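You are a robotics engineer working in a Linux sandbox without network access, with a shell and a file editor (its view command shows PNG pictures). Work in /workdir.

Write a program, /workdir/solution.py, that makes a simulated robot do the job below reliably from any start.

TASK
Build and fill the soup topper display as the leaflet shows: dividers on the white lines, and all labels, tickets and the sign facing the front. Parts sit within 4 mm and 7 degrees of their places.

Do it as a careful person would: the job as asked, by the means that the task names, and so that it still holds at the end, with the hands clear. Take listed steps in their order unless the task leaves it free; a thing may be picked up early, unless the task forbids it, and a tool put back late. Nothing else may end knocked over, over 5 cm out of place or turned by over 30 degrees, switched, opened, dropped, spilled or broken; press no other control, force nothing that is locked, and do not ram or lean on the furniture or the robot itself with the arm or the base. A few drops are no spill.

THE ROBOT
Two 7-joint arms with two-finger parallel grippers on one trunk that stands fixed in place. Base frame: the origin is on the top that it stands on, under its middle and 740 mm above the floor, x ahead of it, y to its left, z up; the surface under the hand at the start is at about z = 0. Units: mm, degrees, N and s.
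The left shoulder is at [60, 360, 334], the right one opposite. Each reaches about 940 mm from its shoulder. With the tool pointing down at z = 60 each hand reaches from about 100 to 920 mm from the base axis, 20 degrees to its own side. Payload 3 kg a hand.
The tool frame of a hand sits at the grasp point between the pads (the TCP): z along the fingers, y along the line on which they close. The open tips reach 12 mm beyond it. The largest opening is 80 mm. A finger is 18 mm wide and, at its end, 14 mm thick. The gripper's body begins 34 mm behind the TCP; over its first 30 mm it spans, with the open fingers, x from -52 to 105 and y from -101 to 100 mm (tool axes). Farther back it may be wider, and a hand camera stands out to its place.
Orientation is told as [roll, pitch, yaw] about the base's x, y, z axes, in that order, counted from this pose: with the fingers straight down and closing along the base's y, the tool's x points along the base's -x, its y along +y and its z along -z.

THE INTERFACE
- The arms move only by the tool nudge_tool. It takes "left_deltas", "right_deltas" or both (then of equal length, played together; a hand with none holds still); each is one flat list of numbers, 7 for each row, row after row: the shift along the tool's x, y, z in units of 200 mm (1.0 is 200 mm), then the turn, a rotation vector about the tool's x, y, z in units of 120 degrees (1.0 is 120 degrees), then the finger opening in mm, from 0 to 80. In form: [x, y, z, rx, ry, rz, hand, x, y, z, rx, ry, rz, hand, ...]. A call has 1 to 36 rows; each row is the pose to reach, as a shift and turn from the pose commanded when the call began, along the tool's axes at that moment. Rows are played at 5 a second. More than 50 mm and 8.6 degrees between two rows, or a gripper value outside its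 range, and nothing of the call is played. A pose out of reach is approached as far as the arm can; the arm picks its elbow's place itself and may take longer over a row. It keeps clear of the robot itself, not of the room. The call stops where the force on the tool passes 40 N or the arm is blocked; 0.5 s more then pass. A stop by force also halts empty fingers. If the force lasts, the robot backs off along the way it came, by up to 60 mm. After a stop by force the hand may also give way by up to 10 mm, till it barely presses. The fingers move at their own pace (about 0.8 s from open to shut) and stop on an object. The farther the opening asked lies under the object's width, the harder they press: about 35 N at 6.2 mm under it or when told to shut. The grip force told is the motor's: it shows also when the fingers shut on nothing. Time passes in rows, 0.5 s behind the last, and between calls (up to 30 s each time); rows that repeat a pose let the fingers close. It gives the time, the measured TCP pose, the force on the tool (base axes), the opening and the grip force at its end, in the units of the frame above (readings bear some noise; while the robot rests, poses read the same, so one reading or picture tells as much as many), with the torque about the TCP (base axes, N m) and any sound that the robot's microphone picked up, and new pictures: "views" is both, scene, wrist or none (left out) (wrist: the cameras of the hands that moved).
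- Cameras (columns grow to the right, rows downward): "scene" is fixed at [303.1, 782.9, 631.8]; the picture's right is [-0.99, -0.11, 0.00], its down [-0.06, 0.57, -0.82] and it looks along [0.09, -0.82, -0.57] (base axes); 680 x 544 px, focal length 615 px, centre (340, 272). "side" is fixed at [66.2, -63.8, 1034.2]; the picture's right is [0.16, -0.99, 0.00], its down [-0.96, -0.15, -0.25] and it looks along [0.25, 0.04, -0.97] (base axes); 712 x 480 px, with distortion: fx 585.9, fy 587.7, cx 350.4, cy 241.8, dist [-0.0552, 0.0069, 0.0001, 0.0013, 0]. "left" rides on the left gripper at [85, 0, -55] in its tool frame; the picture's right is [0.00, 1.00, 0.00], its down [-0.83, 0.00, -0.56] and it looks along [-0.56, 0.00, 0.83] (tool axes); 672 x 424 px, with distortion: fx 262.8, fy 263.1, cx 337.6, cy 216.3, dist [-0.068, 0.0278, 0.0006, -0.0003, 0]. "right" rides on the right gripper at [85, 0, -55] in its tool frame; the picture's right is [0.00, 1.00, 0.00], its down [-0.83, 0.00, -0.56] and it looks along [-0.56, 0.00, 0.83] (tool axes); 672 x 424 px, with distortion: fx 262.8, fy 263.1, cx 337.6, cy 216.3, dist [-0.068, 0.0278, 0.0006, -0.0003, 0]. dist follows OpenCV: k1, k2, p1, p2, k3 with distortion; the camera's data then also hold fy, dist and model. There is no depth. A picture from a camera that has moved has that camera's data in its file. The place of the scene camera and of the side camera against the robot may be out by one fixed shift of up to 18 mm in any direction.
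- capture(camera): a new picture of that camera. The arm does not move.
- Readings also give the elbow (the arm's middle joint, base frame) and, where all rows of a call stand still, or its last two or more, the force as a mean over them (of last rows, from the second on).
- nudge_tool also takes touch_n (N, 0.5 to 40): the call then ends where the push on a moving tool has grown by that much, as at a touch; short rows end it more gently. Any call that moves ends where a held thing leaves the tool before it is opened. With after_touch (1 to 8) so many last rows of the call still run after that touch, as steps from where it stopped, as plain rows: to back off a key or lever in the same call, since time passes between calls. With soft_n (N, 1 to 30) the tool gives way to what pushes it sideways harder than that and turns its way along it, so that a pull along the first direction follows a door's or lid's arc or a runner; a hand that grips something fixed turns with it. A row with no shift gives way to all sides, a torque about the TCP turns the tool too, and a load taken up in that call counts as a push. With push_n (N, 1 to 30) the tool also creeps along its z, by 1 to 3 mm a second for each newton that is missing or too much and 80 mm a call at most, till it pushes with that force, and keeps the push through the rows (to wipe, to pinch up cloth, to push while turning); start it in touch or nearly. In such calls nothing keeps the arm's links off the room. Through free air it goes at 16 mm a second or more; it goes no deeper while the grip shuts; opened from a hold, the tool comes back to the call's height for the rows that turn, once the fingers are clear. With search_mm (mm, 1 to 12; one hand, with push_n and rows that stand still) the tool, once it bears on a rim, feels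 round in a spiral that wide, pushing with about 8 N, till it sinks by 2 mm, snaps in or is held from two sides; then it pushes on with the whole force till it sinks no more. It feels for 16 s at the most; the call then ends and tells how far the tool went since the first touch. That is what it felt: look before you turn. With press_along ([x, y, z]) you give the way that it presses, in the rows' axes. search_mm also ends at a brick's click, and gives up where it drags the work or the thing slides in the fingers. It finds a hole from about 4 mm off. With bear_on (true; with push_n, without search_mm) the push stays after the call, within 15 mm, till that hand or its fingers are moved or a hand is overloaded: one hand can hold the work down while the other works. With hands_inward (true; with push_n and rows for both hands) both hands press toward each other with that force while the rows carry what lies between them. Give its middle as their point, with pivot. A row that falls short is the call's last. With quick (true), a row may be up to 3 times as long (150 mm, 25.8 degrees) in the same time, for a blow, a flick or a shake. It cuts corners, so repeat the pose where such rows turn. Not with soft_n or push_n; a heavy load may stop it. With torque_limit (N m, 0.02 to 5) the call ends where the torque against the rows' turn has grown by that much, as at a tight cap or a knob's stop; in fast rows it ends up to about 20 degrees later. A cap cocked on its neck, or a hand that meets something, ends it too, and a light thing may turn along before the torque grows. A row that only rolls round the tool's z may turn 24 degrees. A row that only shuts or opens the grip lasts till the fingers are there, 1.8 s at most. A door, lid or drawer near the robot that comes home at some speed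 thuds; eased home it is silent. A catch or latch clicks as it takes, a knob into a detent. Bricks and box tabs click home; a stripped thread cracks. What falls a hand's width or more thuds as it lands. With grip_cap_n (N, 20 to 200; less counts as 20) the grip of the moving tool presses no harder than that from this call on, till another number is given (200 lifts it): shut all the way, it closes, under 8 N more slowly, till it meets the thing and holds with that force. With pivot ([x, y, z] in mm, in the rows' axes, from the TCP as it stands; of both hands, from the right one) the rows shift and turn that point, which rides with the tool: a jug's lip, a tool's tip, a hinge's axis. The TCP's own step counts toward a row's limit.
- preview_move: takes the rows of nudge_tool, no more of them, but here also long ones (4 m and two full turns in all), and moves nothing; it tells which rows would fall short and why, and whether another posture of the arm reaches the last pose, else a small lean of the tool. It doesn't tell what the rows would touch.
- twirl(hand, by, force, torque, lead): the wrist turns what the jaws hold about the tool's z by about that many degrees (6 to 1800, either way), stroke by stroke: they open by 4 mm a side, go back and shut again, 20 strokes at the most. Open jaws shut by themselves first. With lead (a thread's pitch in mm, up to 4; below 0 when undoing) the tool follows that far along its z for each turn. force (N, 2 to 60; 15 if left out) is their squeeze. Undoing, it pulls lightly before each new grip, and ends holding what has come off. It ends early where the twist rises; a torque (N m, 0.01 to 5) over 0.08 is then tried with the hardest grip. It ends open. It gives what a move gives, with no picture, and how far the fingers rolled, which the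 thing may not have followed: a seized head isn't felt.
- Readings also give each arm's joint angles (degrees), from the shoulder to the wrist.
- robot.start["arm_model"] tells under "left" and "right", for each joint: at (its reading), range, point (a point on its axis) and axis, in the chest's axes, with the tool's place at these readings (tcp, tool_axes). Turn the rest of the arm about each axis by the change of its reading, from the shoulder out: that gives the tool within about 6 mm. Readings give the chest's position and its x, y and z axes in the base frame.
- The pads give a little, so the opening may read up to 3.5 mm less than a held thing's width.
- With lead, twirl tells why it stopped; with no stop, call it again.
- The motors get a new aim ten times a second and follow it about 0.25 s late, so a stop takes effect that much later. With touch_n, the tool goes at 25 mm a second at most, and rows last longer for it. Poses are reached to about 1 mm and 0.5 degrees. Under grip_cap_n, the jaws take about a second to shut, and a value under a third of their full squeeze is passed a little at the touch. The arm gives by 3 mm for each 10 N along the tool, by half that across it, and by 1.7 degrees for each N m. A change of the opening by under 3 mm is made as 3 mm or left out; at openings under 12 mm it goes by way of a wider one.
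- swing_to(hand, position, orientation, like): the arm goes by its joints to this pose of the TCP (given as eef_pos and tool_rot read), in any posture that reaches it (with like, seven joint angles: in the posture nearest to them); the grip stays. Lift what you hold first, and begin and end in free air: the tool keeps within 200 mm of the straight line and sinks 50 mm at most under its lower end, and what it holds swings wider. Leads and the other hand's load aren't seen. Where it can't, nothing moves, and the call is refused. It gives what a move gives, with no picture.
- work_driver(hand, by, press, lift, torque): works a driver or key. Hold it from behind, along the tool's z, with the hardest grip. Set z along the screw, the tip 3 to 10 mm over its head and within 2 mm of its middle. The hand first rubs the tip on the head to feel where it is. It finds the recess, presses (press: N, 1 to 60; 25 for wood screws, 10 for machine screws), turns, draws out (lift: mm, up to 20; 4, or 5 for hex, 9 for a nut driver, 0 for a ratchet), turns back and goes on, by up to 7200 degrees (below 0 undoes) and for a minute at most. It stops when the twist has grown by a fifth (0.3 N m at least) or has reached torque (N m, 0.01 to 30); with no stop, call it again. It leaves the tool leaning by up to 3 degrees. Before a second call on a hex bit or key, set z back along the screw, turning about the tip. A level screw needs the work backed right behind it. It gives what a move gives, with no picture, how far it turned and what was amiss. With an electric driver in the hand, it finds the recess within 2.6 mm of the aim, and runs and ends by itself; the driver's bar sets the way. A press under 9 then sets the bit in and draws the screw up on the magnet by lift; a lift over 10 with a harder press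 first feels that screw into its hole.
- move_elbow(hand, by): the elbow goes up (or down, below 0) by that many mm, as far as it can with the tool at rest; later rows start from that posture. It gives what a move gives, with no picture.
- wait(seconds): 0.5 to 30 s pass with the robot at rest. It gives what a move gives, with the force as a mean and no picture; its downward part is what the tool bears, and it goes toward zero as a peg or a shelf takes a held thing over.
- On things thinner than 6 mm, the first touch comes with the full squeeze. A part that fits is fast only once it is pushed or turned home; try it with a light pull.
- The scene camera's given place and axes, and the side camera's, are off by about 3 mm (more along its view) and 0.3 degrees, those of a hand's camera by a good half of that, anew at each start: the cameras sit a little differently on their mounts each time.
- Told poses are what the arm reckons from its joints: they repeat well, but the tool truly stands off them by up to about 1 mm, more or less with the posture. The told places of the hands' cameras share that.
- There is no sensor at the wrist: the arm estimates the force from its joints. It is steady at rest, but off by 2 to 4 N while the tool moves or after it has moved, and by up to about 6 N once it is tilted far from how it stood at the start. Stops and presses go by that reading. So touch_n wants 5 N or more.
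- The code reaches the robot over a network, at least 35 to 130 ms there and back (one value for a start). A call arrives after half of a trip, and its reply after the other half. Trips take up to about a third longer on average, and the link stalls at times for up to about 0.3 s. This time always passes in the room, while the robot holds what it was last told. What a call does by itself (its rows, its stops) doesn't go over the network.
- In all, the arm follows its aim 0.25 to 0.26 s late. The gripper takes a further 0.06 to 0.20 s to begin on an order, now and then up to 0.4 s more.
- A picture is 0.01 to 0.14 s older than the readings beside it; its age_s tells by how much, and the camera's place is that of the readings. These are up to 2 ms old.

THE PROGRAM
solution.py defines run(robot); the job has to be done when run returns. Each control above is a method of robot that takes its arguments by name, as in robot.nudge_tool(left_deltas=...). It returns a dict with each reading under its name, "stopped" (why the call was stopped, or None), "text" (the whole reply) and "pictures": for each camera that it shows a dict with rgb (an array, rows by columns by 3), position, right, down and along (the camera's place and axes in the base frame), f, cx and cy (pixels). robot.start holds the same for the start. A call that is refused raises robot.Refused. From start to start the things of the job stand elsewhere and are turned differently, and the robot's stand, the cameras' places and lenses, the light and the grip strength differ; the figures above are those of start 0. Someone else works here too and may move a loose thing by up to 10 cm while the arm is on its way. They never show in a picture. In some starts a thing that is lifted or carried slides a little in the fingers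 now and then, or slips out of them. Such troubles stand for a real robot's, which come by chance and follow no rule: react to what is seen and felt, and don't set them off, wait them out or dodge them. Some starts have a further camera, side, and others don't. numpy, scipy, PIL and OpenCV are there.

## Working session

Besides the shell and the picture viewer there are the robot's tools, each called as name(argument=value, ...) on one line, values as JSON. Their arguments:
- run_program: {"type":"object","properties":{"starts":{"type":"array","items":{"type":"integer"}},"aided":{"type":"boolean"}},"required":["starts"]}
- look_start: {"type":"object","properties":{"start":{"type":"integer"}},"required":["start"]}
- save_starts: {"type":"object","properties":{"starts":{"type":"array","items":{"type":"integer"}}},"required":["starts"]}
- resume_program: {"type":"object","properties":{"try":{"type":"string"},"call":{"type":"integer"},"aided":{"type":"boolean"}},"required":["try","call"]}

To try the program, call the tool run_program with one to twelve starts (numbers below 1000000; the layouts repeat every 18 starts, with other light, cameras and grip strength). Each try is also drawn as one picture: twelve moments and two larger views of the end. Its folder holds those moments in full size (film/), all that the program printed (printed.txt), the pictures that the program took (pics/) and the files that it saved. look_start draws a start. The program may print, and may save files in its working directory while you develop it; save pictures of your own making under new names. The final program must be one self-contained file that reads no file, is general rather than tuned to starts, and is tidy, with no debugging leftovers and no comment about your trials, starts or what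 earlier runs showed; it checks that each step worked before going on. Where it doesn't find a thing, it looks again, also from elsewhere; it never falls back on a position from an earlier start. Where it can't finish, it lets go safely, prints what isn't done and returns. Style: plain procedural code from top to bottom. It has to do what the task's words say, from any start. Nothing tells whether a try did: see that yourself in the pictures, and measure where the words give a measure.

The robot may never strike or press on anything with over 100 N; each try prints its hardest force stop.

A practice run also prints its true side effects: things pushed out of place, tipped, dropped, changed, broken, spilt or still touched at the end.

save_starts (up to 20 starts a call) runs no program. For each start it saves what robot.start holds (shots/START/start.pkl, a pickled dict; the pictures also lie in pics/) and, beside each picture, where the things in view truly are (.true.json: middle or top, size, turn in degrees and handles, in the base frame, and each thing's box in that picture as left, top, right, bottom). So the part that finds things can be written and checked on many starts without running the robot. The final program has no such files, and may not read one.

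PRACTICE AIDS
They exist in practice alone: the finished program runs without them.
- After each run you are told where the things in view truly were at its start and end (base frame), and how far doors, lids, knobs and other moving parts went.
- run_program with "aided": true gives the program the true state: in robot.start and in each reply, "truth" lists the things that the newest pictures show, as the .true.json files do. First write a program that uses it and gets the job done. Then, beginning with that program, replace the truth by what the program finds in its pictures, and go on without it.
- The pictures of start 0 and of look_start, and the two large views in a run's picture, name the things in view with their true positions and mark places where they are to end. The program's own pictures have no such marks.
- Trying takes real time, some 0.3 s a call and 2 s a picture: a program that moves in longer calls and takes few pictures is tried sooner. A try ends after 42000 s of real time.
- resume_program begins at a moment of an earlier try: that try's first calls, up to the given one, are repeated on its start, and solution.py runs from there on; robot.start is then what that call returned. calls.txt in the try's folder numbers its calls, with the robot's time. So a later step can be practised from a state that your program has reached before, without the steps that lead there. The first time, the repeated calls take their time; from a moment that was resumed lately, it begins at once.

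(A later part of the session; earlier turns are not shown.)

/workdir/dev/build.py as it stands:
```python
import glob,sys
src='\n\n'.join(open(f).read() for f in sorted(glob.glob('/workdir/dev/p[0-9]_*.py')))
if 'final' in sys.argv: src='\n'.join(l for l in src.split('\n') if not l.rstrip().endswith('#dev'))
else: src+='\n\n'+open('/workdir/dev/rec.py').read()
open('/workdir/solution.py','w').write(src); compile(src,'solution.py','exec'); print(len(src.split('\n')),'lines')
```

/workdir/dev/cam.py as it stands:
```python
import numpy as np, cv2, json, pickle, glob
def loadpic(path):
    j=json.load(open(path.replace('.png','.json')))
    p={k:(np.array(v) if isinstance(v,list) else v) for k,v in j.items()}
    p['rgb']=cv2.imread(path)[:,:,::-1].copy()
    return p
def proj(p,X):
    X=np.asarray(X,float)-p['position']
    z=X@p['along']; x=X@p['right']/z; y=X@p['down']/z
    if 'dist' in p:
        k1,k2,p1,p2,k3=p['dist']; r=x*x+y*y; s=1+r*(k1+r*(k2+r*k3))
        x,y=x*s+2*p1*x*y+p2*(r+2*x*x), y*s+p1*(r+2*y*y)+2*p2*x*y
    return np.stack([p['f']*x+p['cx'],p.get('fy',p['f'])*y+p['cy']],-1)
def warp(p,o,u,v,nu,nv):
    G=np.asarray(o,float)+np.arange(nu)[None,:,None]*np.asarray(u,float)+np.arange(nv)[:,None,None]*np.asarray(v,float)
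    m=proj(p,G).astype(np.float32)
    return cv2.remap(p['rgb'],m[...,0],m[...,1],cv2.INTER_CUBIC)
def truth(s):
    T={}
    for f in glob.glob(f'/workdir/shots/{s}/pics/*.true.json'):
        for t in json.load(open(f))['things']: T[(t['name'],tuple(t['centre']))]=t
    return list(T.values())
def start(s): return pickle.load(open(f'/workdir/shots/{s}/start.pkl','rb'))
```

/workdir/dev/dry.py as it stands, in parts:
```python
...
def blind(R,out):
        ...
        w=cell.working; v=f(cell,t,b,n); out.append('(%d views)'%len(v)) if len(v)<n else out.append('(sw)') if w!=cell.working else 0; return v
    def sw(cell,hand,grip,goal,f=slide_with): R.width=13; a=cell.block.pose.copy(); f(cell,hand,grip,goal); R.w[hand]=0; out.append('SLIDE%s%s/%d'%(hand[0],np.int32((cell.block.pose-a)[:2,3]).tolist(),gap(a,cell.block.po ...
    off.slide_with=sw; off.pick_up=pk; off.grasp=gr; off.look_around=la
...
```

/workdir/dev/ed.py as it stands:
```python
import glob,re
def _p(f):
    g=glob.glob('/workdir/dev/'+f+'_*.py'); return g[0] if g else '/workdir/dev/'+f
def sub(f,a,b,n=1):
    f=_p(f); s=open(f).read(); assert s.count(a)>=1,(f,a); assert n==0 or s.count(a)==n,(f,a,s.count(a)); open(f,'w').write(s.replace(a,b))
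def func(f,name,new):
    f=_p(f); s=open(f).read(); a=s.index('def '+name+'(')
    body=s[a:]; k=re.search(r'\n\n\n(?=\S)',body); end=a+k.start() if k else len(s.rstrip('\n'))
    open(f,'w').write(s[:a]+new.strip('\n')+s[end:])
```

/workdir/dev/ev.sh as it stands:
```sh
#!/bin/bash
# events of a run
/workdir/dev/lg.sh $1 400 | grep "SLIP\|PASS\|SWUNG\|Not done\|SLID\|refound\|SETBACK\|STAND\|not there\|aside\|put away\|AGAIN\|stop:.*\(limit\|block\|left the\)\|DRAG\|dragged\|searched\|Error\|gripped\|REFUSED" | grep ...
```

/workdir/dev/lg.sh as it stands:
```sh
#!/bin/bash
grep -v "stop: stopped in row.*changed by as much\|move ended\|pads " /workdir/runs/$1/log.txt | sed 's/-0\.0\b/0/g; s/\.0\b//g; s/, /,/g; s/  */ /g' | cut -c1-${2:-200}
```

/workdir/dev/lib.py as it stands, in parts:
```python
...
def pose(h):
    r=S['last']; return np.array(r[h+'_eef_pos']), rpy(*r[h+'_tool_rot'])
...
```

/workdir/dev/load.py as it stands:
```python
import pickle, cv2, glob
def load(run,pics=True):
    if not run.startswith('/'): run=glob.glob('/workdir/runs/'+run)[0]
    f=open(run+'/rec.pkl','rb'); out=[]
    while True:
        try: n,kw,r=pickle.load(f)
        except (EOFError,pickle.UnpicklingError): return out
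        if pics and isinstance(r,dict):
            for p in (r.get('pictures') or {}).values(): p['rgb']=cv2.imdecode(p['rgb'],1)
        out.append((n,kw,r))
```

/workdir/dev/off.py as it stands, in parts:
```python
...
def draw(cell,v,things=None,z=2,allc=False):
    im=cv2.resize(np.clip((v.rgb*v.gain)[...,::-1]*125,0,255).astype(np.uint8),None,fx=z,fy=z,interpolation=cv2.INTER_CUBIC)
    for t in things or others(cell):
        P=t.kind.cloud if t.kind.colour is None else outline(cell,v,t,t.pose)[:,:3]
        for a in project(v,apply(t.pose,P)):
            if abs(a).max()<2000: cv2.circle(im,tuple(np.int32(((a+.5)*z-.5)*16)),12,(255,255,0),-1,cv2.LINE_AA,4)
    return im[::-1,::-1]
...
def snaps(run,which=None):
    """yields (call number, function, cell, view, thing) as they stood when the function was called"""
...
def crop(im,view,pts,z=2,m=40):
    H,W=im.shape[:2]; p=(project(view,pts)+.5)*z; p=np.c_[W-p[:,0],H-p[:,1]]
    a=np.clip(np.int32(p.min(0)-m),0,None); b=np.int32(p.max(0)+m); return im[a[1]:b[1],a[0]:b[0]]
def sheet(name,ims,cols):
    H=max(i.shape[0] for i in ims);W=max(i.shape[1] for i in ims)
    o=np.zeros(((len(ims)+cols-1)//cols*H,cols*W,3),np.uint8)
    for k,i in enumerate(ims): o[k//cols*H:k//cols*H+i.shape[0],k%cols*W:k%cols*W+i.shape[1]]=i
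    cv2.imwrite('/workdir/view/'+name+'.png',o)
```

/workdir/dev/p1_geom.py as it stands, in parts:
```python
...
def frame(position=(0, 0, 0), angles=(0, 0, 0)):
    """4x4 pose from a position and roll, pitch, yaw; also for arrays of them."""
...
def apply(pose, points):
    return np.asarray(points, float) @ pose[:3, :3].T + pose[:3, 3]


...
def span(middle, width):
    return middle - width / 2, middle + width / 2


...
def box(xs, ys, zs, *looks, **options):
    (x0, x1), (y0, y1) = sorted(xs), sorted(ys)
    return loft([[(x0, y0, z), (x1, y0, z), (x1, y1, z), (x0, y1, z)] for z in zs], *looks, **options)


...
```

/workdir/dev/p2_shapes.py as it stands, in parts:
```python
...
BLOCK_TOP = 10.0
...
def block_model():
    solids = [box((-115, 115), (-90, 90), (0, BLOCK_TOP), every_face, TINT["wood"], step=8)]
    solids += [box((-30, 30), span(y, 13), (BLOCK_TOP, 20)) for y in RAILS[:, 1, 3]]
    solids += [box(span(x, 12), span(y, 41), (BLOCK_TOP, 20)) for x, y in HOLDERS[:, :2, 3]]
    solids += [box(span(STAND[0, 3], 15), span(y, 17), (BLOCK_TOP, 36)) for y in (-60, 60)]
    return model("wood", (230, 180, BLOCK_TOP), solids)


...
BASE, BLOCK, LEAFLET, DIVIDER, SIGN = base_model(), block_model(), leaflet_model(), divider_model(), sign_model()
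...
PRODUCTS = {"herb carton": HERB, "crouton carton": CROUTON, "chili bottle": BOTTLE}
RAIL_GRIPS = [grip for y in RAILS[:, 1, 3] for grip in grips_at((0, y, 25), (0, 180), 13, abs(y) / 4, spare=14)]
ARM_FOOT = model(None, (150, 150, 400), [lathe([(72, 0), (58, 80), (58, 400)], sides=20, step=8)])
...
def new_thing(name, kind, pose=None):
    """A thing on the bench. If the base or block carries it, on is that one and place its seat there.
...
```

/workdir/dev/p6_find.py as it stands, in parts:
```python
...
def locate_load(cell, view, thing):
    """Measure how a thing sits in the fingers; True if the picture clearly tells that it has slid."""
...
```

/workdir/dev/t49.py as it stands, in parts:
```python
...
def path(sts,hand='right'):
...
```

run_program(starts=[14,15,3,17,10,4], aided=true)

```text
start 14: the program ran to its end; ended at 556 s after 426 calls; force stops 0; side effects: none; picture: runs/020_start14/film.png
truly, at the start (base frame, mm): lane divider middle [297.0, 364.0, 29.0], turned -109.0 degrees; lane divider middle [284.0, 325.0, 29.0], turned -109.0 degrees; lane divider middle [270.0, 285.0, 29.0], turned -109.0 degrees; lane divider middle [257.0, 245.0, 29.0], turned -109.0 degrees; header sign middle [372.0, 272.0, 83.0], turned -109.0 degrees; herb salt carton middle [279.0, -108.0, 31.0], turned 36.0 degrees; herb salt carton middle [317.0, -211.0, 31.0], turned -108.0 degrees; green price ticket middle [184.0, 336.0, 30.0], turned -109.0 degrees; crouton carton middle [417.0, -246.0, 46.0], turned 167.0 degrees; crouton carton middle [405.0, -369.0, 46.0], turned -119.0 degrees; yellow price ticket middle [204.0, 396.0, 30.0], turned -109.0 degrees; chili oil bottle middle [359.0, -138.0, 53.0], turned 32.0 degrees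; chili oil bottle middle [218.0, -217.0, 53.0], turned -35.0 degrees; red price ticket middle [164.0, 276.0, 30.0], turned -109.0 degrees; leaflet middle [619.0, 91.0, 133.0], turned -87.0 degrees; display base middle [368.0, 58.0, 20.0], turned -90.0 degrees
truly, at the end (base frame, mm): lane divider middle [367.0, -13.0, 31.0], turned -90.0 degrees; lane divider middle [367.0, 22.0, 31.0], turned -90.0 degrees; lane divider middle [367.0, 82.0, 31.0], turned -90.0 degrees; lane divider middle [369.0, 131.0, 31.0], turned 90.0 degrees; header sign middle [374.0, 275.0, 83.0], turned -109.0 degrees; herb salt carton middle [279.0, -108.0, 31.0], turned 36.0 degrees; herb salt carton middle [317.0, -211.0, 31.0], turned -108.0 degrees; green price ticket middle [185.0, 340.0, 30.0], turned -109.0 degrees; crouton carton middle [417.0, -246.0, 46.0], turned 167.0 degrees; crouton carton middle [405.0, -369.0, 46.0], turned -119.0 degrees; yellow price ticket middle [206.0, 399.0, 30.0], turned -109.0 degrees; chili oil bottle middle [359.0, -138.0, 53.0], turned 32.0 degrees; chili oil bottle middle [218.0, -217.0, 53.0], turned -35.0 degrees; red price ticket middle [165.0, 280.0, 30.0], turned -109.0 degrees
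Not done: yellow ticket, green ticket, red ticket, herb carton, herb carton, crouton carton, crouton carton, chili bottle, chili bottle, sign

start 15: the program ran to its end; ended at 558 s after 446 calls; force stops 0; side effects: none; picture: runs/020_start15/film.png
truly, at the start (base frame, mm): lane divider middle [185.0, 230.0, 29.0], turned -88.0 degrees; lane divider middle [186.0, 188.0, 29.0], turned -88.0 degrees; lane divider middle [188.0, 146.0, 29.0], turned -88.0 degrees; lane divider middle [189.0, 104.0, 29.0], turned -88.0 degrees; header sign middle [287.0, 171.0, 83.0], turned -88.0 degrees; herb salt carton middle [402.0, -366.0, 31.0], turned -86.0 degrees; herb salt carton middle [223.0, -401.0, 31.0], turned 121.0 degrees; green price ticket middle [89.0, 164.0, 30.0], turned -88.0 degrees; crouton carton middle [79.0, -106.0, 46.0], turned -136.0 degrees; crouton carton middle [81.0, -238.0, 46.0], turned -12.0 degrees; yellow price ticket middle [87.0, 227.0, 30.0], turned -88.0 degrees; chili oil bottle middle [186.0, -252.0, 53.0], turned 149.0 degrees; chili oil bottle middle [346.0, -243.0, 53.0], turned -119.0 degrees; red price ticket middle [91.0, 101.0, 30.0], turned -88.0 degrees; leaflet middle [510.0, 25.0, 133.0], turned -97.0 degrees; display base middle [268.0, -42.0, 20.0], turned -90.0 degrees
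truly, at the end (base frame, mm): lane divider middle [267.0, -114.0, 31.0], turned -90.0 degrees; lane divider middle [268.0, -78.0, 31.0], turned -90.0 degrees; lane divider middle [268.0, -18.0, 31.0], turned -90.0 degrees; lane divider middle [268.0, 29.0, 31.0], turned -90.0 degrees; header sign middle [287.0, 180.0, 83.0], turned -88.0 degrees; herb salt carton middle [402.0, -366.0, 31.0], turned -86.0 degrees; herb salt carton middle [223.0, -401.0, 31.0], turned 121.0 degrees; green price ticket middle [88.0, 174.0, 30.0], turned -88.0 degrees; crouton carton middle [79.0, -106.0, 46.0], turned -136.0 degrees; crouton carton middle [81.0, -238.0, 46.0], turned -12.0 degrees; yellow price ticket middle [86.0, 237.0, 30.0], turned -88.0 degrees; chili oil bottle middle [186.0, -252.0, 53.0], turned 149.0 degrees; chili oil bottle middle [346.0, -243.0, 53.0], turned -119.0 degrees; red price ticket middle [90.0, 111.0, 30.0], turned -88.0 degrees
Not done: yellow ticket, green ticket, red ticket, herb carton, herb carton, crouton carton, crouton carton, chili bottle, chili bottle, sign

start 3: the program ran to its end; ended at 584 s after 442 calls; force stops 0; side effects: none; picture: runs/020_start3/film.png
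truly, at the start (base frame, mm): lane divider middle [286.0, 307.0, 29.0], turned -97.0 degrees; lane divider middle [281.0, 265.0, 29.0], turned -97.0 degrees; lane divider middle [277.0, 224.0, 29.0], turned -97.0 degrees; lane divider middle [272.0, 182.0, 29.0], turned -97.0 degrees; header sign middle [379.0, 233.0, 83.0], turned -97.0 degrees; herb salt carton middle [201.0, 103.0, 31.0], turned -92.0 degrees; herb salt carton middle [276.0, -152.0, 31.0], turned -47.0 degrees; green price ticket middle [182.0, 256.0, 30.0], turned -97.0 degrees; crouton carton middle [244.0, -11.0, 46.0], turned -135.0 degrees; crouton carton middle [578.0, -325.0, 46.0], turned -1.0 degrees; yellow price ticket middle [189.0, 318.0, 30.0], turned -97.0 degrees; chili oil bottle middle [470.0, -189.0, 53.0], turned -67.0 degrees; chili oil bottle middle [408.0, -356.0, 53.0], turned 51.0 degrees; red price ticket middle [174.0, 193.0, 30.0], turned -97.0 degrees; leaflet middle [652.0, 128.0, 133.0], turned -89.0 degrees; display base middle [418.0, 8.0, 20.0], turned -90.0 degrees
truly, at the end (base frame, mm): lane divider middle [418.0, -63.0, 31.0], turned -90.0 degrees; lane divider middle [418.0, -27.0, 31.0], turned -90.0 degrees; lane divider middle [417.0, 31.0, 31.0], turned -90.0 degrees; lane divider middle [417.0, 80.0, 31.0], turned -90.0 degrees; header sign middle [379.0, 236.0, 83.0], turned -97.0 degrees; herb salt carton middle [201.0, 103.0, 31.0], turned -92.0 degrees; herb salt carton middle [276.0, -152.0, 31.0], turned -47.0 degrees; green price ticket middle [182.0, 259.0, 30.0], turned -97.0 degrees; crouton carton middle [244.0, -11.0, 46.0], turned -135.0 degrees; crouton carton middle [578.0, -325.0, 46.0], turned -1.0 degrees; yellow price ticket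 middle [189.0, 321.0, 30.0], turned -97.0 degrees; chili oil bottle middle [470.0, -189.0, 53.0], turned -67.0 degrees; chili oil bottle middle [408.0, -356.0, 53.0], turned 51.0 degrees; red price ticket middle [175.0, 196.0, 30.0], turned -97.0 degrees; drying board middle [298.0, 800.0, 20.0], turned -90.0 degrees
Not done: yellow ticket, green ticket, red ticket, herb carton, herb carton, crouton carton, crouton carton, chili bottle, chili bottle, sign

start 17: the program ran to its end; ended at 598 s after 443 calls; force stops 0; side effects: none; picture: runs/020_start17/film.png
truly, at the start (base frame, mm): lane divider middle [329.0, 345.0, 29.0], turned -107.0 degrees; lane divider middle [317.0, 305.0, 29.0], turned -107.0 degrees; lane divider middle [304.0, 265.0, 29.0], turned -107.0 degrees; lane divider middle [291.0, 225.0, 29.0], turned -107.0 degrees; header sign middle [406.0, 255.0, 83.0], turned -107.0 degrees; herb salt carton middle [211.0, -99.0, 31.0], turned 65.0 degrees; herb salt carton middle [283.0, -77.0, 31.0], turned 64.0 degrees; green price ticket middle [217.0, 315.0, 30.0], turned -107.0 degrees; crouton carton middle [327.0, -438.0, 46.0], turned 119.0 degrees; crouton carton middle [345.0, -188.0, 46.0], turned -163.0 degrees; yellow price ticket middle [236.0, 375.0, 30.0], turned -107.0 degrees; chili oil bottle middle [283.0, 23.0, 53.0], turned 9.0 degrees; chili oil bottle middle [394.0, -303.0, 53.0], turned -99.0 degrees; red price ticket middle [198.0, 255.0, 30.0], turned -107.0 degrees; leaflet middle [652.0, -125.0, 133.0], turned -84.0 degrees; display base middle [418.0, 8.0, 20.0], turned -90.0 degrees
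truly, at the end (base frame, mm): lane divider middle [417.0, -63.0, 31.0], turned -90.0 degrees; lane divider middle [417.0, -28.0, 31.0], turned -90.0 degrees; lane divider middle [417.0, 33.0, 31.0], turned -90.0 degrees; lane divider middle [418.0, 80.0, 31.0], turned -90.0 degrees; header sign middle [408.0, 257.0, 83.0], turned -108.0 degrees; herb salt carton middle [211.0, -99.0, 31.0], turned 65.0 degrees; herb salt carton middle [283.0, -77.0, 31.0], turned 64.0 degrees; green price ticket middle [218.0, 318.0, 30.0], turned -108.0 degrees; crouton carton middle [327.0, -438.0, 46.0], turned 119.0 degrees; crouton carton middle [345.0, -188.0, 46.0], turned -163.0 degrees; yellow price ticket middle [237.0, 377.0, 30.0], turned -107.0 degrees; chili oil bottle middle [283.0, 23.0, 53.0], turned 9.0 degrees; chili oil bottle middle [394.0, -303.0, 53.0], turned -99.0 degrees; red price ticket middle [199.0, 257.0, 30.0], turned -108.0 degrees; drying board middle [298.0, 800.0, 20.0], turned -90.0 degrees; cover plate middle [243.0, 840.0, 15.0], turned -90.0 degrees
Not done: yellow ticket, green ticket, red ticket, herb carton, herb carton, crouton carton, crouton carton, chili bottle, chili bottle, sign

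start 10: the program ran to its end; ended at 632 s after 477 calls; force stops 0; side effects: none; picture: runs/020_start10/film.png
truly, at the start (base frame, mm): lane divider middle [280.0, 310.0, 29.0], turned -75.0 degrees; lane divider middle [291.0, 270.0, 29.0], turned -75.0 degrees; lane divider middle [302.0, 229.0, 29.0], turned -75.0 degrees; lane divider middle [312.0, 189.0, 29.0], turned -75.0 degrees; header sign middle [393.0, 275.0, 83.0], turned -75.0 degrees; herb salt carton middle [430.0, -320.0, 31.0], turned 39.0 degrees; herb salt carton middle [460.0, -244.0, 31.0], turned -140.0 degrees; green price ticket middle [202.0, 225.0, 30.0], turned -75.0 degrees; crouton carton middle [302.0, -422.0, 46.0], turned -140.0 degrees; crouton carton middle [388.0, -243.0, 46.0], turned 57.0 degrees; yellow price ticket middle [185.0, 286.0, 30.0], turned -75.0 degrees; chili oil bottle middle [181.0, -135.0, 53.0], turned -1.0 degrees; chili oil bottle middle [510.0, -355.0, 53.0], turned 77.0 degrees; red price ticket middle [218.0, 164.0, 30.0], turned -75.0 degrees; leaflet middle [608.0, 16.0, 133.0], turned -86.0 degrees; display base middle [368.0, -42.0, 20.0], turned -90.0 degrees
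truly, at the end (base frame, mm): lane divider middle [368.0, -114.0, 31.0], turned -90.0 degrees; lane divider middle [369.0, -78.0, 31.0], turned -90.0 degrees; lane divider middle [369.0, -18.0, 31.0], turned -90.0 degrees; lane divider middle [368.0, 30.0, 31.0], turned -90.0 degrees; header sign middle [396.0, 267.0, 83.0], turned -75.0 degrees; herb salt carton middle [430.0, -320.0, 31.0], turned 39.0 degrees; herb salt carton middle [460.0, -244.0, 31.0], turned -140.0 degrees; green price ticket middle [204.0, 216.0, 30.0], turned -75.0 degrees; crouton carton middle [302.0, -422.0, 46.0], turned -140.0 degrees; crouton carton middle [388.0, -243.0, 46.0], turned 57.0 degrees; yellow price ticket middle [188.0, 277.0, 30.0], turned -75.0 degrees; chili oil bottle middle [181.0, -135.0, 53.0], turned -1.0 degrees; chili oil bottle middle [510.0, -355.0, 53.0], turned 77.0 degrees; red price ticket middle [220.0, 155.0, 30.0], turned -75.0 degrees
Not done: yellow ticket, green ticket, red ticket, herb carton, herb carton, crouton carton, crouton carton, chili bottle, chili bottle, sign

start 4: the program ran to its end; ended at 576 s after 442 calls; force stops 0; side effects: none; picture: runs/020_start4/film.png
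truly, at the start (base frame, mm): lane divider middle [315.0, 309.0, 29.0], turned -94.0 degrees; lane divider middle [312.0, 267.0, 29.0], turned -94.0 degrees; lane divider middle [309.0, 225.0, 29.0], turned -94.0 degrees; lane divider middle [306.0, 183.0, 29.0], turned -94.0 degrees; header sign middle [411.0, 239.0, 83.0], turned -94.0 degrees; herb salt carton middle [514.0, -332.0, 31.0], turned -87.0 degrees; herb salt carton middle [399.0, -321.0, 31.0], turned -29.0 degrees; green price ticket middle [213.0, 252.0, 30.0], turned -94.0 degrees; crouton carton middle [306.0, -343.0, 46.0], turned 135.0 degrees; yellow price ticket middle [217.0, 315.0, 30.0], turned -94.0 degrees; chili oil bottle middle [392.0, -223.0, 53.0], turned 13.0 degrees; chili oil bottle middle [275.0, 41.0, 53.0], turned 2.0 degrees; red price ticket middle [209.0, 190.0, 30.0], turned -94.0 degrees; leaflet middle [641.0, 103.0, 133.0], turned -87.0 degrees; display base middle [418.0, 8.0, 20.0], turned -90.0 degrees
truly, at the end (base frame, mm): lane divider middle [418.0, -64.0, 31.0], turned -90.0 degrees; lane divider middle [419.0, -28.0, 31.0], turned -90.0 degrees; lane divider middle [419.0, 32.0, 31.0], turned -90.0 degrees; lane divider middle [418.0, 80.0, 31.0], turned 90.0 degrees; header sign middle [411.0, 239.0, 83.0], turned -94.0 degrees; herb salt carton middle [514.0, -332.0, 31.0], turned -87.0 degrees; herb salt carton middle [399.0, -321.0, 31.0], turned -29.0 degrees; green price ticket middle [213.0, 251.0, 30.0], turned -94.0 degrees; crouton carton middle [208.0, -311.0, 46.0], turned 161.0 degrees; crouton carton middle [306.0, -343.0, 46.0], turned 135.0 degrees; yellow price ticket middle [217.0, 314.0, 30.0], turned -94.0 degrees; chili oil bottle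 middle [392.0, -223.0, 53.0], turned 13.0 degrees; chili oil bottle middle [275.0, 41.0, 53.0], turned 2.0 degrees; red price ticket middle [208.0, 188.0, 30.0], turned -94.0 degrees
Not done: yellow ticket, green ticket, red ticket, herb carton, herb carton, crouton carton, crouton carton, chili bottle, chili bottle, sign
```

```bash
cd /workdir; dev/lg.sh 020_start14 | grep -A9 -m2 "SLIDE" | cut -c1-180 | head -24; for k in 15 3 17 10 4; do grep -m1 pinched runs/020_start$k/log.txt; done
```

```text
[125] SLIDE right [271.5,285.2,25,0,0,-18.9] [375.8,254.2,25,0,0,-6.9]
[126] block [278.8,305,-0.4] -18.8 support 1.00 swell -0.30
[129] pinched 16.8 [-1.3,-0.8,-0.6]
[132] block [278.5,305.1,-0.4] -18.8 support 1.00 swell -0.26
[135] arm cannot follow right [302.1,115,181.7] [103,14,-38,128,-3,44,108] -234.3
[135] arm cannot follow right [302.1,115,181.7] [105,14,-39,128,-3,44,108] -233.3
[138] base [368.6,58.3,-0.3] -0.1 support 0.96 swell -0.02
[138] base [368.3,57.7,-0.5] -0.1 support 0.86 swell -0.01
[138] divider [369.6,130.4,11.7] 179.8 support 0.93 match 0.90 3239 ERR [0.6,-0.7,-0.3] -0.2 tilt 0.3/0
[138] divider [367.7,81.7,12.2] 0.2 support 0.97 match 0.88 3839 ERR [0.7,-0.3,0.2] 0.2 tilt 0.2/0
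--
[140] SLIDE right [271.7,285.2,25,0,0,-18.8] [376,254.2,25,0,0,-6.8]
[141] block [278.9,305.1,-0.4] -18.8 support 1.00 swell -0.19
[144] pinched 16.8 [-1.7,0.2,-0.7]
[147] block [279.3,305.6,-0.4] -18.8 support 1.00 swell -0.20
[150] arm cannot follow right [301.9,114.8,181.4] [101,13,-36,128,-4,44,109] -235
[150] arm cannot follow right [301.9,114.8,181.4] [103,14,-38,128,-3,44,108] -234
[153] base [368.5,58.8,-0.5] -0.1 support 0.95 swell -0.01
[153] base [368.6,57.7,-0.4] -0.1 support 0.85 swell -0.02
[153] divider [369.9,130.5,11.9] 179.7 support 0.92 match 0.89 3248 ERR [0.8,-0.6,-0.1] -0.3 tilt 0.4/0
[153] divider [367.9,81.7,12.3] 0.1 support 0.97 match 0.89 3818 ERR [0.9,-0.3,0.3] 0.1 tilt 0.2/0
[138]   pinched 16.7 [0.6, 0.0, -0.1]
[126]   pinched 16.9 [-0.5, 0.3, 1.5]
[127]   pinched 16.6 [0.8, -0.3, 1.1]
[141]   pinched 16.7 [0.3, 0.5, 0.4]
[126]   pinched 16.8 [1.3, -1.0, -0.5]
```

```bash
cd /workdir && python3 - <<'E'
import sys; sys.path.insert(0,'dev')
from ed import *
sub('p2','box((-30, 30), span(y, 13), (BLOCK_TOP, 20))','box((-30, 30), span(y, 17), (BLOCK_TOP, 20))')
sub('p2','(0, 180), 13, abs(y) / 4, spare=14)','(0, 180), 17, abs(y) / 4, spare=10)')
sub('dry.py','R.width=13','R.width=17')
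E
python3 dev/build.py; cd dev; python3 dry.py 14 3 | cut -c1-200
```

```text
2423 lines
14 Rdiv/10 Rdiv/0 Rdiv/0 Rdiv/0 SLIDEr[110, 0]/0 Ryel/-10 Rgre/0 Rred/0 SLIDEr[-110, 0]/0 Rher/0 Rchi>aside/0 Lher/0 Lcro/0 Rcro/0 Rchi/0 Lchi/0 Lsig/0 9s
3 Rdiv/10 Rdiv/0 Rdiv/0 Rdiv/0 SLIDEr[90, 0]/12 Lcro>aside/0 Ryel/0 Rgre/0 Rred/0 SLIDEr[-89, 0]/12 Rher/0 Rher/30 Rcro/0 Rcro/0 Rchi/0 Rchi/0 Rsig/0 7s
```

run_program(starts=[14,15,3], aided=true)

```text
start 14: the program ran to its end; ended at 842 s after 561 calls; force stops 0; side effects: none; picture: runs/021_start14/film.png
truly, at the start (base frame, mm): lane divider middle [297.0, 364.0, 29.0], turned -109.0 degrees; lane divider middle [284.0, 325.0, 29.0], turned -109.0 degrees; lane divider middle [270.0, 285.0, 29.0], turned -109.0 degrees; lane divider middle [257.0, 245.0, 29.0], turned -109.0 degrees; header sign middle [372.0, 272.0, 83.0], turned -109.0 degrees; herb salt carton middle [279.0, -108.0, 31.0], turned 36.0 degrees; herb salt carton middle [317.0, -211.0, 31.0], turned -108.0 degrees; green price ticket middle [184.0, 336.0, 30.0], turned -109.0 degrees; crouton carton middle [417.0, -246.0, 46.0], turned 167.0 degrees; crouton carton middle [405.0, -369.0, 46.0], turned -119.0 degrees; yellow price ticket middle [204.0, 396.0, 30.0], turned -109.0 degrees; chili oil bottle middle [359.0, -138.0, 53.0], turned 32.0 degrees; chili oil bottle middle [218.0, -217.0, 53.0], turned -35.0 degrees; red price ticket middle [164.0, 276.0, 30.0], turned -109.0 degrees; leaflet middle [619.0, 91.0, 133.0], turned -87.0 degrees; display base middle [368.0, 58.0, 20.0], turned -90.0 degrees
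truly, at the end (base frame, mm): lane divider middle [367.0, -14.0, 31.0], turned -90.0 degrees; lane divider middle [367.0, 22.0, 31.0], turned -90.0 degrees; lane divider middle [367.0, 82.0, 31.0], turned -90.0 degrees; lane divider middle [368.0, 131.0, 31.0], turned 90.0 degrees; header sign middle [375.0, 273.0, 83.0], turned -109.0 degrees; herb salt carton middle [389.0, 5.0, 43.0], turned -90.0 degrees; herb salt carton middle [347.0, 5.0, 43.0], turned -90.0 degrees; green price ticket middle [289.0, 5.0, 32.0], turned -90.0 degrees; crouton carton middle [411.0, -161.0, 46.0], turned -90.0 degrees; crouton carton middle [389.0, 52.0, 58.0], turned -90.0 degrees; yellow price ticket middle [289.0, 53.0, 32.0], turned -90.0 degrees; chili oil bottle middle [580.0, -236.0, 53.0], turned -91.0 degrees; chili oil bottle middle [530.0, 415.0, 53.0], turned -91.0 degrees; red price ticket middle [289.0, 106.0, 32.0], turned -90.0 degrees
Not done: divider, crouton carton, chili bottle, chili bottle, sign (the divider cannot be reached)

start 15: the program ran to its end; ended at 870 s after 783 calls; force stops 0; side effects: none; picture: runs/021_start15/film.png
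truly, at the start (base frame, mm): lane divider middle [185.0, 230.0, 29.0], turned -88.0 degrees; lane divider middle [186.0, 188.0, 29.0], turned -88.0 degrees; lane divider middle [188.0, 146.0, 29.0], turned -88.0 degrees; lane divider middle [189.0, 104.0, 29.0], turned -88.0 degrees; header sign middle [287.0, 171.0, 83.0], turned -88.0 degrees; herb salt carton middle [402.0, -366.0, 31.0], turned -86.0 degrees; herb salt carton middle [223.0, -401.0, 31.0], turned 121.0 degrees; green price ticket middle [89.0, 164.0, 30.0], turned -88.0 degrees; crouton carton middle [79.0, -106.0, 46.0], turned -136.0 degrees; crouton carton middle [81.0, -238.0, 46.0], turned -12.0 degrees; yellow price ticket middle [87.0, 227.0, 30.0], turned -88.0 degrees; chili oil bottle middle [186.0, -252.0, 53.0], turned 149.0 degrees; chili oil bottle middle [346.0, -243.0, 53.0], turned -119.0 degrees; red price ticket middle [91.0, 101.0, 30.0], turned -88.0 degrees; leaflet middle [510.0, 25.0, 133.0], turned -97.0 degrees; display base middle [268.0, -42.0, 20.0], turned -90.0 degrees
truly, at the end (base frame, mm): lane divider middle [267.0, -114.0, 31.0], turned -90.0 degrees; lane divider middle [267.0, -78.0, 31.0], turned -90.0 degrees; lane divider middle [267.0, -18.0, 31.0], turned -90.0 degrees; lane divider middle [269.0, 30.0, 31.0], turned -90.0 degrees; header sign middle [345.0, -42.0, 85.0], turned -90.0 degrees; herb salt carton middle [289.0, -96.0, 43.0], turned -90.0 degrees; herb salt carton middle [246.0, -97.0, 43.0], turned -90.0 degrees; green price ticket middle [189.0, -96.0, 32.0], turned -90.0 degrees; crouton carton middle [290.0, -47.0, 58.0], turned -90.0 degrees; crouton carton middle [245.0, -48.0, 58.0], turned -90.0 degrees; yellow price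 ticket middle [189.0, -48.0, 32.0], turned -90.0 degrees; chili oil bottle middle [288.0, 4.0, 65.0], turned -92.0 degrees; chili oil bottle middle [246.0, 7.0, 65.0], turned -92.0 degrees; red price ticket middle [189.0, 6.0, 32.0], turned -90.0 degrees
  return _methods._mean(a, axis=axis, dtype=dtype,
  ret = ret.dtype.type(ret / rcount)

start 3: the program ran to its end; ended at 1039 s after 770 calls; force stops 0; side effects: none; picture: runs/021_start3/film.png
truly, at the start (base frame, mm): lane divider middle [286.0, 307.0, 29.0], turned -97.0 degrees; lane divider middle [281.0, 265.0, 29.0], turned -97.0 degrees; lane divider middle [277.0, 224.0, 29.0], turned -97.0 degrees; lane divider middle [272.0, 182.0, 29.0], turned -97.0 degrees; header sign middle [379.0, 233.0, 83.0], turned -97.0 degrees; herb salt carton middle [201.0, 103.0, 31.0], turned -92.0 degrees; herb salt carton middle [276.0, -152.0, 31.0], turned -47.0 degrees; green price ticket middle [182.0, 256.0, 30.0], turned -97.0 degrees; crouton carton middle [244.0, -11.0, 46.0], turned -135.0 degrees; crouton carton middle [578.0, -325.0, 46.0], turned -1.0 degrees; yellow price ticket middle [189.0, 318.0, 30.0], turned -97.0 degrees; chili oil bottle middle [470.0, -189.0, 53.0], turned -67.0 degrees; chili oil bottle middle [408.0, -356.0, 53.0], turned 51.0 degrees; red price ticket middle [174.0, 193.0, 30.0], turned -97.0 degrees; leaflet middle [652.0, 128.0, 133.0], turned -89.0 degrees; display base middle [418.0, 8.0, 20.0], turned -90.0 degrees
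truly, at the end (base frame, mm): lane divider middle [417.0, -65.0, 31.0], turned -89.0 degrees; lane divider middle [417.0, -29.0, 31.0], turned -89.0 degrees; lane divider middle [416.0, 31.0, 31.0], turned -89.0 degrees; lane divider middle [416.0, 79.0, 31.0], turned -90.0 degrees; header sign middle [385.0, 236.0, 83.0], turned -97.0 degrees; herb salt carton middle [439.0, -46.0, 43.0], turned -89.0 degrees; herb salt carton middle [396.0, -47.0, 43.0], turned -89.0 degrees; green price ticket middle [337.0, -48.0, 32.0], turned -89.0 degrees; crouton carton middle [179.0, 14.0, 46.0], turned -90.0 degrees; crouton carton middle [549.0, -313.0, 46.0], turned -90.0 degrees; yellow price ticket middle [338.0, 0.0, 32.0], turned -89.0 degrees; chili oil bottle middle [470.0, -189.0, 53.0], turned -67.0 degrees; chili oil bottle middle [408.0, -356.0, 53.0], turned 51.0 degrees; red price ticket middle [337.0, 54.0, 32.0], turned -90.0 degrees; drying board middle [298.0, 800.0, 20.0], turned -90.0 degrees
Not done: crouton carton, crouton carton, chili bottle, chili bottle, sign
```

```bash
cd /workdir; dev/ev.sh 021_start14 150 | tail -32; dev/lg.sh 021_start14 170| grep -B22 -m1 "AGAIN"
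```

```text
[550] STEP divider [0,-36] 763 AGAIN
[550] SETBACK the divider cannot be reached
[550] STEP divider [0,-36] 763 AGAIN
[550] SETBACK the divider cannot be reached
[551] SWUNG left [13,-6,8,130,1,56,21] [13,-6,8,130,1,56,21]
[551] STEP divider [0,-36] 774.6 AGAIN
[551] SETBACK the divider cannot be reached
[551] STEP divider [0,-36] 774.6 AGAIN
[551] SETBACK the divider cannot be reached
[552] SWUNG left [13,-6,8,130,1,56,21] [13,-6,8,130,1,56,21]
[552] STEP divider [0,-36] 786.5 AGAIN
[552] SETBACK the divider cannot be reached
[552] STEP divider [0,-36] 786.5 AGAIN
[552] SETBACK the divider cannot be reached
[553] SWUNG left [13,-6,8,130,1,56,21] [13,-6,8,130,1,56,21]
[553] STEP divider [0,-36] 797.8 AGAIN
[553] SETBACK the divider cannot be reached
[553] STEP divider [0,-36] 797.8 AGAIN
[553] SETBACK the divider cannot be reached
[554] SWUNG left [13,-6,8,130,1,56,21] [13,-6,8,130,1,56,21]
[554] STEP divider [0,-36] 809.3 AGAIN
[554] SETBACK the divider cannot be reached
[554] STEP divider [0,-36] 809.3 AGAIN
[554] SETBACK the divider cannot be reached
[555] SWUNG left [13,-6,8,130,1,56,21] [13,-6,8,130,1,56,21]
[555] STEP divider [0,-36] 821.1 AGAIN
[555] SETBACK the divider cannot be reached
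[555] STEP divider [0,-36] 821.1 AGAIN
[555] SETBACK the divider cannot be reached
[556] SWUNG left [13,-6,8,130,1,56,21] [13,-6,8,130,1,56,21]
[556] STEP divider [0,-36] 832.6 AGAIN
[556] SETBACK the divider cannot be reached
[533] unwound [29,30,28,109,-21,45,-109] [55,26,1,110,-2,42,-121] [55,26,1,110,-3,43,-121] room 30
[534] preview: 8 left hand would fall short: row 6,7 (row 6: joint 7 at its end (1 is at the shoulder); short by 4 mm and 38 degrees; another posture of the arm reaches t
[535] preview: 8 left hand would fall short: row 6,7 (row 6: joint 7 at its end (1 is at the shoulder); short by 4 mm and 39 degrees; another posture of the arm reaches t
[536] preview: 8 left hand would fall short: row 6,7,8 (row 6: joint 7 at its end (1 is at the shoulder); short by 2 mm and 43 degrees; another posture of the arm reaches
[537] preview: 8 left hand would fall short: row 6,7,8 (row 6: joint 2,7 at its end (1 is at the shoulder); short by 6 mm and 49 degrees; another posture of the arm reach
[538] preview: 8 left hand would fall short: row 6,7,8 (row 6: joint 2,7 at its end (1 is at the shoulder); short by 5 mm and 50 degrees; another posture of the arm reach
[539] preview: 8 left hand would fall short: row 6,7,8 (row 6: joint 2,7 at its end (1 is at the shoulder); short by 4 mm and 54 degrees; another posture of the arm reach
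[540] preview: 8 left hand would fall short: row 6,7,8 (row 6: joint 2,7 at its end (1 is at the shoulder); short by 9 mm and 61 degrees; another posture of the arm reach
[541] preview: 8 left hand would fall short: row 6,7,8 (row 6: joint 2,7 at its end (1 is at the shoulder); short by 9 mm and 61 degrees; another posture of the arm reach
[542] preview: 8 left hand would fall short: row 6,7,8 (row 6: joint 2,7 at its end (1 is at the shoulder); short by 8 mm and 65 degrees; another posture of the arm reach
[549] base [368.1,58.2,-1.2] 0 support 0.82 swell -0.11
[549] base [367.7,58.7,-0.9] 0 support 0.85 swell -0.12
[549] herb carton [389.3,5,11.6] 0.3 support 1.00 match 1.00 956 ERR [0.3,0,-0.4] 0.3 tilt 0.1/0
[549] herb carton [346.3,5.3,11.4] 0.3 support 0.94 match 0.89 2060 ERR [-0.7,0.1,-0.6] 0.3 tilt 0.4/0
[549] crouton carton [389.7,52.2,11.8] 0 support 0.92 match 0.92 11205 ERR [0.5,0.1,-0.2] 0 tilt 0.3/0
[549] divider [368.6,131,11.4] -179.9 support 0.92 match 0.92 3086 ERR [0.5,0,-0.6] 0.1 tilt 0.1/0
[549] divider [366.9,82.4,11.7] 0.2 support 0.99 match 0.67 1986 ERR [-0.1,0.4,-0.3] 0.2 tilt 0.2/0
[549] divider [367.2,24.2,13.7] 0.5 support 0.94 match 0.85 239 ERR [-0.4,1.8,1.7] 0.5 tilt 2.3/0
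[549] divider [367.2,-13.3,11] 0.1 support 0.81 match 0.76 600 ERR [0.2,0.5,-1] 0.1 tilt 0.4/0
[549] green ticket [288.1,4.9,11.5] 0.2 support 0.98 match 0.65 1302 ERR [-0.7,-0.1,-0.5] 0.2 tilt 0.6/0
[549] yellow ticket [288.1,52.9,11.6] -0.2 support 0.99 match 0.66 1395 ERR [-0.6,-0.2,-0.4] -0.2 tilt 0.9/0
[549] red ticket [288.1,106,11.5] -0.3 support 0.99 match 0.69 1407 ERR [-0.5,-0.1,-0.5] -0.3 tilt 1.3/0
[549] STEP divider [0,-36] 754.7 AGAIN
```

```bash
cd /workdir && dev/lg.sh 021_start3 170| grep "STEP\|aside\|try\|SETB" | sed -n '/crouton/,$p' | head -24
```

```text
[148] aside: crouton carton [244.9,-10.6,0]
[148] try crouton carton left [244.9,-10.6,84,0,0,-45] [180,-61.5,84,0,0,0] width 52 cost 30 room 27.3
[179] STEP yellow ticket [-79,-6] 242.2 
[179] try yellow ticket right [297,336,44.3,0,0,71.7] [339.8,2.1,46.2,0,0.1,90.1] width 3 cost 41 room 3.9
[211] STEP green ticket [-79,-54] 304 
[211] try green ticket right [275.9,276.8,44.8,0,0,71.8] [338.9,-49.1,46.1,0,0.1,90.5] width 3 cost 9.3 room 3.9
[237] STEP red ticket [-79,48] 338.6 
[237] try red ticket right [256.1,217,44.8,0,0,71.7] [338.1,53.1,45.7,0,0.1,90.5] width 3 cost 9.3 room 3.9
[298] SETBACK the red ticket does not go into its seat
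[322] STEP red ticket [-79,48] 454.8 
[322] try red ticket right [256.2,217.9,44.8,0,0,71.9] [338.1,53.2,45.5,0,0.1,90.5] width 3 cost 9.3 room 3.9
[366] STEP herb carton [21.5,-54] 513.9 
[366] try herb carton right [202.3,102.7,54,0,0,-3.2] [439.3,-48,65.2,-0.1,0,0.5] width 28 cost 7.8 room 2.2
[390] STEP herb carton [-21.5,-54] 545.2 
[390] try herb carton right [277.1,-151.7,54,0,30,41.4] [396.4,-48.4,64.7,-0.2,30,0.4] width 28 cost 91.5 room 0.1
[392] aside: crouton carton [180.2,-60.7,0]
[392] try crouton carton right [180.2,-60.7,84,0,0,0.1] [180,13.5,84,0,0,0] width 52 cost 12.5 room 26.8
[417] STEP herb carton [-21.5,-54] 575.6 
[417] try herb carton right [277.1,-151.7,54,0,0,41.4] [396.6,-48.3,64.9,-0.2,0,0.4] width 28 cost 28.3 room 2.3
[443] STEP crouton carton [21.5,-6] 611.2 
[443] try crouton carton right [578.6,-324.5,84,0,0,88.7] [439.1,0.1,94.9,-0.1,0,0.5] width 52 cost 0.2 room 8.3
[455] SETBACK the crouton carton has slid in the fingers
[471] STEP crouton carton [21.5,-6] 649.9 
[471] try crouton carton right [598.9,-211.2,84,0,0,-0.2] [438.8,0.2,94.7,-0.1,0,0.5] width 52 cost 0.2 room 8.3
```

```bash
cd /workdir && dev/lg.sh 021_start3 190| awk -F'[][]' '$2>=243 && $2<=300' | grep -v "block\|base " | head -40; echo; dev/lg.sh 021_start3 190| awk -F'[][]' '$2>=443' | grep "held\|gripped" | head -14
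```

```text
[245] gripped 3.2 31.4 [-0.8,-0.1,2.3]
[247] unwound [51,34,19,113,-19,35,12] [69,32,1,113,-1,33,0] [68,32,2,113,-3,33,1] room 20.386019
[251] held red ticket 0.56 0.61 [6.3,-0.1,-5.1,-0.2,-14,0] px 11.7 SLID ERR [-0.4,0.4,4.8] -0.3 tilt 0.3/0 ERR [-0.3,-2.4,10.4] -0.3 tilt 13.9/0
[251] off aim [-6.9,0.5,5.6,0.6,13.8,0.2]
[253] held red ticket 0.47 0.82 [2.9,0.1,7.9,-0.1,1.9,0] px 17.9 SLID ERR [0.4,0,10.6] -0.4 tilt 0.4/14 ERR [0.4,-5.1,3.7] -0.5 tilt 2.1/14
[253] off aim [-2,-0.4,-7.5,-0.2,-2,-0.1]
[255] held red ticket 0.73 0.88 [-3.3,-0.1,1.8,0,-0.4,0] px 0.3 ERR [0.3,-5,3.3] -0.4 tilt 0.2/12 
[255] off aim [-0.1,0.2,-0.3,0,-0.2,0]
[257] lowered: short 17.7 lateral [0.4,0.1] [-0.9,-0.6,1.9] 2.9
[258] lowered: short 17.4 lateral [0.5,-0.2] [-0.2,-0.3,0.5] 2.9
[259] stop: stopped in row 2 (right hand): it sank and bears again,or is held from two sides; the commanded pose is now the measured one
[259] searched: [-0.2,-2.3,8.7] [1.9,0.7,1.8]
[261] held red ticket 0.70 0.88 [-3.2,0,1.7,-0.1,-0.7,0] px 0.3 ERR [-0.7,-5.6,4.2] -0.4 tilt 0.4/12 
[261] off aim [0.3,0.3,-0.7,-0.2,-0.3,0]
[263] lowered: short 16.5 lateral [0.8,-0.4] [-0.1,0.5,1.1] 2.9
[264] lowered: short 16.7 lateral [0.7,0] [0.1,-0.2,1.2] 2.9
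[265] stop: stopped in row 2 (right hand): it sank and bears again,or is held from two sides; the commanded pose is now the measured one
[265] searched: [-0.5,-2.4,8.1] [1.1,0,2]
[267] held red ticket 0.73 0.88 [-3.1,-0.1,1.7,0.1,-1,0] px 0.3 ERR [0,-5.5,3.7] 0.5 tilt 0.3/12 
[267] off aim [0.2,-1.6,0.2,-0.2,0,-0.1]
[269] held red ticket 0.73 0.88 [-3.3,0,1.8,0,-0.9,0] px 0.3 ERR [-0.5,-5.6,3.6] -0.5 tilt 0.3/12 
[269] off aim [-0.4,-0.4,0,0.3,-0.2,0]
[271] lowered: short 17.3 lateral [-0.1,0.3] [0,0,1.5] 2.9
[272] lowered: short 17.3 lateral [-0.1,0.3] [-0.3,0.2,1.2] 2.9
[273] stop: stopped in row 2 (right hand): it sank and bears again,or is held from two sides; the commanded pose is now the measured one
[273] searched: [-0.9,-2.3,8.2] [0.5,0.2,2.6]
[275] held red ticket 0.71 0.88 [-3.7,0,2,-0.2,-0.4,0] px 0.5 ERR [-0.2,-4.9,3.5] 0.5 tilt 0.5/12 
[275] off aim [-0.2,2.9,-0.3,-0.4,-0.1,-0.1]
[277] held red ticket 0.70 0.88 [-3.2,-0.1,1.7,0.1,-0.9,0] px 0.3 ERR [-0.2,-5.8,3.3] -0.5 tilt 0.3/12 
[277] off aim [0,0,0,0.2,0.2,0]
[279] lowered: short 17.1 lateral [0.4,0] [0,-0.6,1.9] 2.9
[280] lowered: short 17.1 lateral [0.4,0.1] [-0.1,-0.8,1.9] 2.9
[281] stop: stopped in row 2 (right hand): it sank and bears again,or is held from two sides; the commanded pose is now the measured one
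[281] searched: [1,-1.9,8.6] [0.5,-0.6,1.8]
[283] held red ticket 0.71 0.88 [-2.9,0,1.6,0.1,-1,0] px 0.3 ERR [0,-5,3.5] 0.5 tilt 0.1/12 
[283] off aim [-2.1,-1.1,-0.8,-0.1,0.1,-0.1]
[285] held red ticket 0.73 0.88 [-3.2,0,1.7,0,-0.5,0] px 0.4 ERR [0.1,-5.6,3.6] 0.5 tilt 0.1/12 
[285] off aim [0.7,-0.1,0.3,-0.1,0,-0.1]
[287] lowered: short 17.9 lateral [-0.1,1] [-0.3,0.6,0.7] 2.9
[288] lowered: short 17.9 lateral [-0.4,0.3] [-0.6,0.8,1.2] 2.9

[450] gripped 50 16.8 [-0.2,-0.6,3.5]
[455] held crouton carton 0.18 0.67 [-3.2,-0.2,9.2,0.6,-0.9,0] px 18.9 SLID ERR [0.8,-0.1,-0.2] 0.3 tilt 0.2/1 ERR [4.7,-0.7,-9.3] 0.3 tilt 1.2/1
[459] held crouton carton 0.66 0.66 [-0.1,0,0,0,-0.1,0] px 0.2 ERR [4.5,0,-9.7] 0.2 tilt 0.2/1 
[479] gripped 49.7 17.6 [0.1,-0.5,0.9]
[484] held crouton carton 0.19 0.68 [-4,-0.1,9.8,0.2,-0.6,0] px 19 SLID ERR [1.4,0.3,-0.2] -0.3 tilt 0.3/0 ERR [5.9,0,-10] -0.3 tilt 0.9/0
[491] held crouton carton 0.67 0.67 [-0.3,0,0.1,0,-0.1,0] px 0.4 ERR [5.2,0.1,-9.9] -0.4 tilt 0.1/0 
[511] gripped 49.3 18.1 [-0.5,-0.7,1.6]
[517] held crouton carton 0.26 0.68 [-4.5,0,10.1,-0.2,-0.4,0] px 18.6 SLID ERR [1.1,-0.2,0] 0.2 tilt 0.2/0 ERR [5.9,-0.1,-10.1] 0.2 tilt 0.3/0
[524] held crouton carton 0.67 0.67 [-0.4,0,0.1,-0.1,0,0] px 0.5 ERR [4.7,-0.5,-10.4] 0 tilt 0.3/1 
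[544] gripped 49.3 18.6 [-0.9,0,1.3]
[550] held crouton carton 0.19 0.54 [-3.9,-0.1,1.3,0.2,3.4,0] px 5.2 SLID ERR [1.4,-0.1,-0.1] -0.4 tilt 0.2/1 ERR [3.2,-0.3,-1.3] -0.4 tilt 3.4/1
[557] held crouton carton 0.51 0.66 [-0.1,-0.1,9.3,0.3,-3.7,0] px 19.8 SLID ERR [2.7,-0.5,-0.8] 0.1 tilt 0.1/4 ERR [5.8,-0.7,-9.7] 0 tilt 3.9/4
[559] held crouton carton 0.67 0.67 [-0.1,0,0.1,0.1,0,0] px 0.2 ERR [5.1,0,-10.7] 0.1 tilt 0.3/1 
[578] gripped 49 19.1 [-0.5,-0.4,1.8]
```

```bash
cd /workdir/dev && cat > t50.py <<'E'
from off import *
import off
run=sys.argv[1]; want=[int(a) for a in sys.argv[2:]]; ims=[]
for n,f,cell,v,t in snaps(run,'locate_load'):
    if n in want:
        t.pose=v.tool@t.in_tool; p0=t.pose.copy()
        raw=draw(cell,v,[new_thing('x',DIVIDER,frame((0,0,-900)))],2); a=draw(cell,v,[t],2); locate_load(cell,v,t); b=draw(cell,v,[t],2)
        pts=apply(p0,t.kind.cloud)
        ims+=[cv2.resize(c,None,fx=min(1,500/c.shape[1],400/c.shape[0]),fy=min(1,500/c.shape[1],400/c.shape[0]),interpolation=cv2.INTER_AREA) for c in [crop(i,v,pts,2,60) for i in (raw,a,b)]]
sheet('a',ims,3)
E
python3 t50.py 021_start3 251 455
```

```text
(no output)
```

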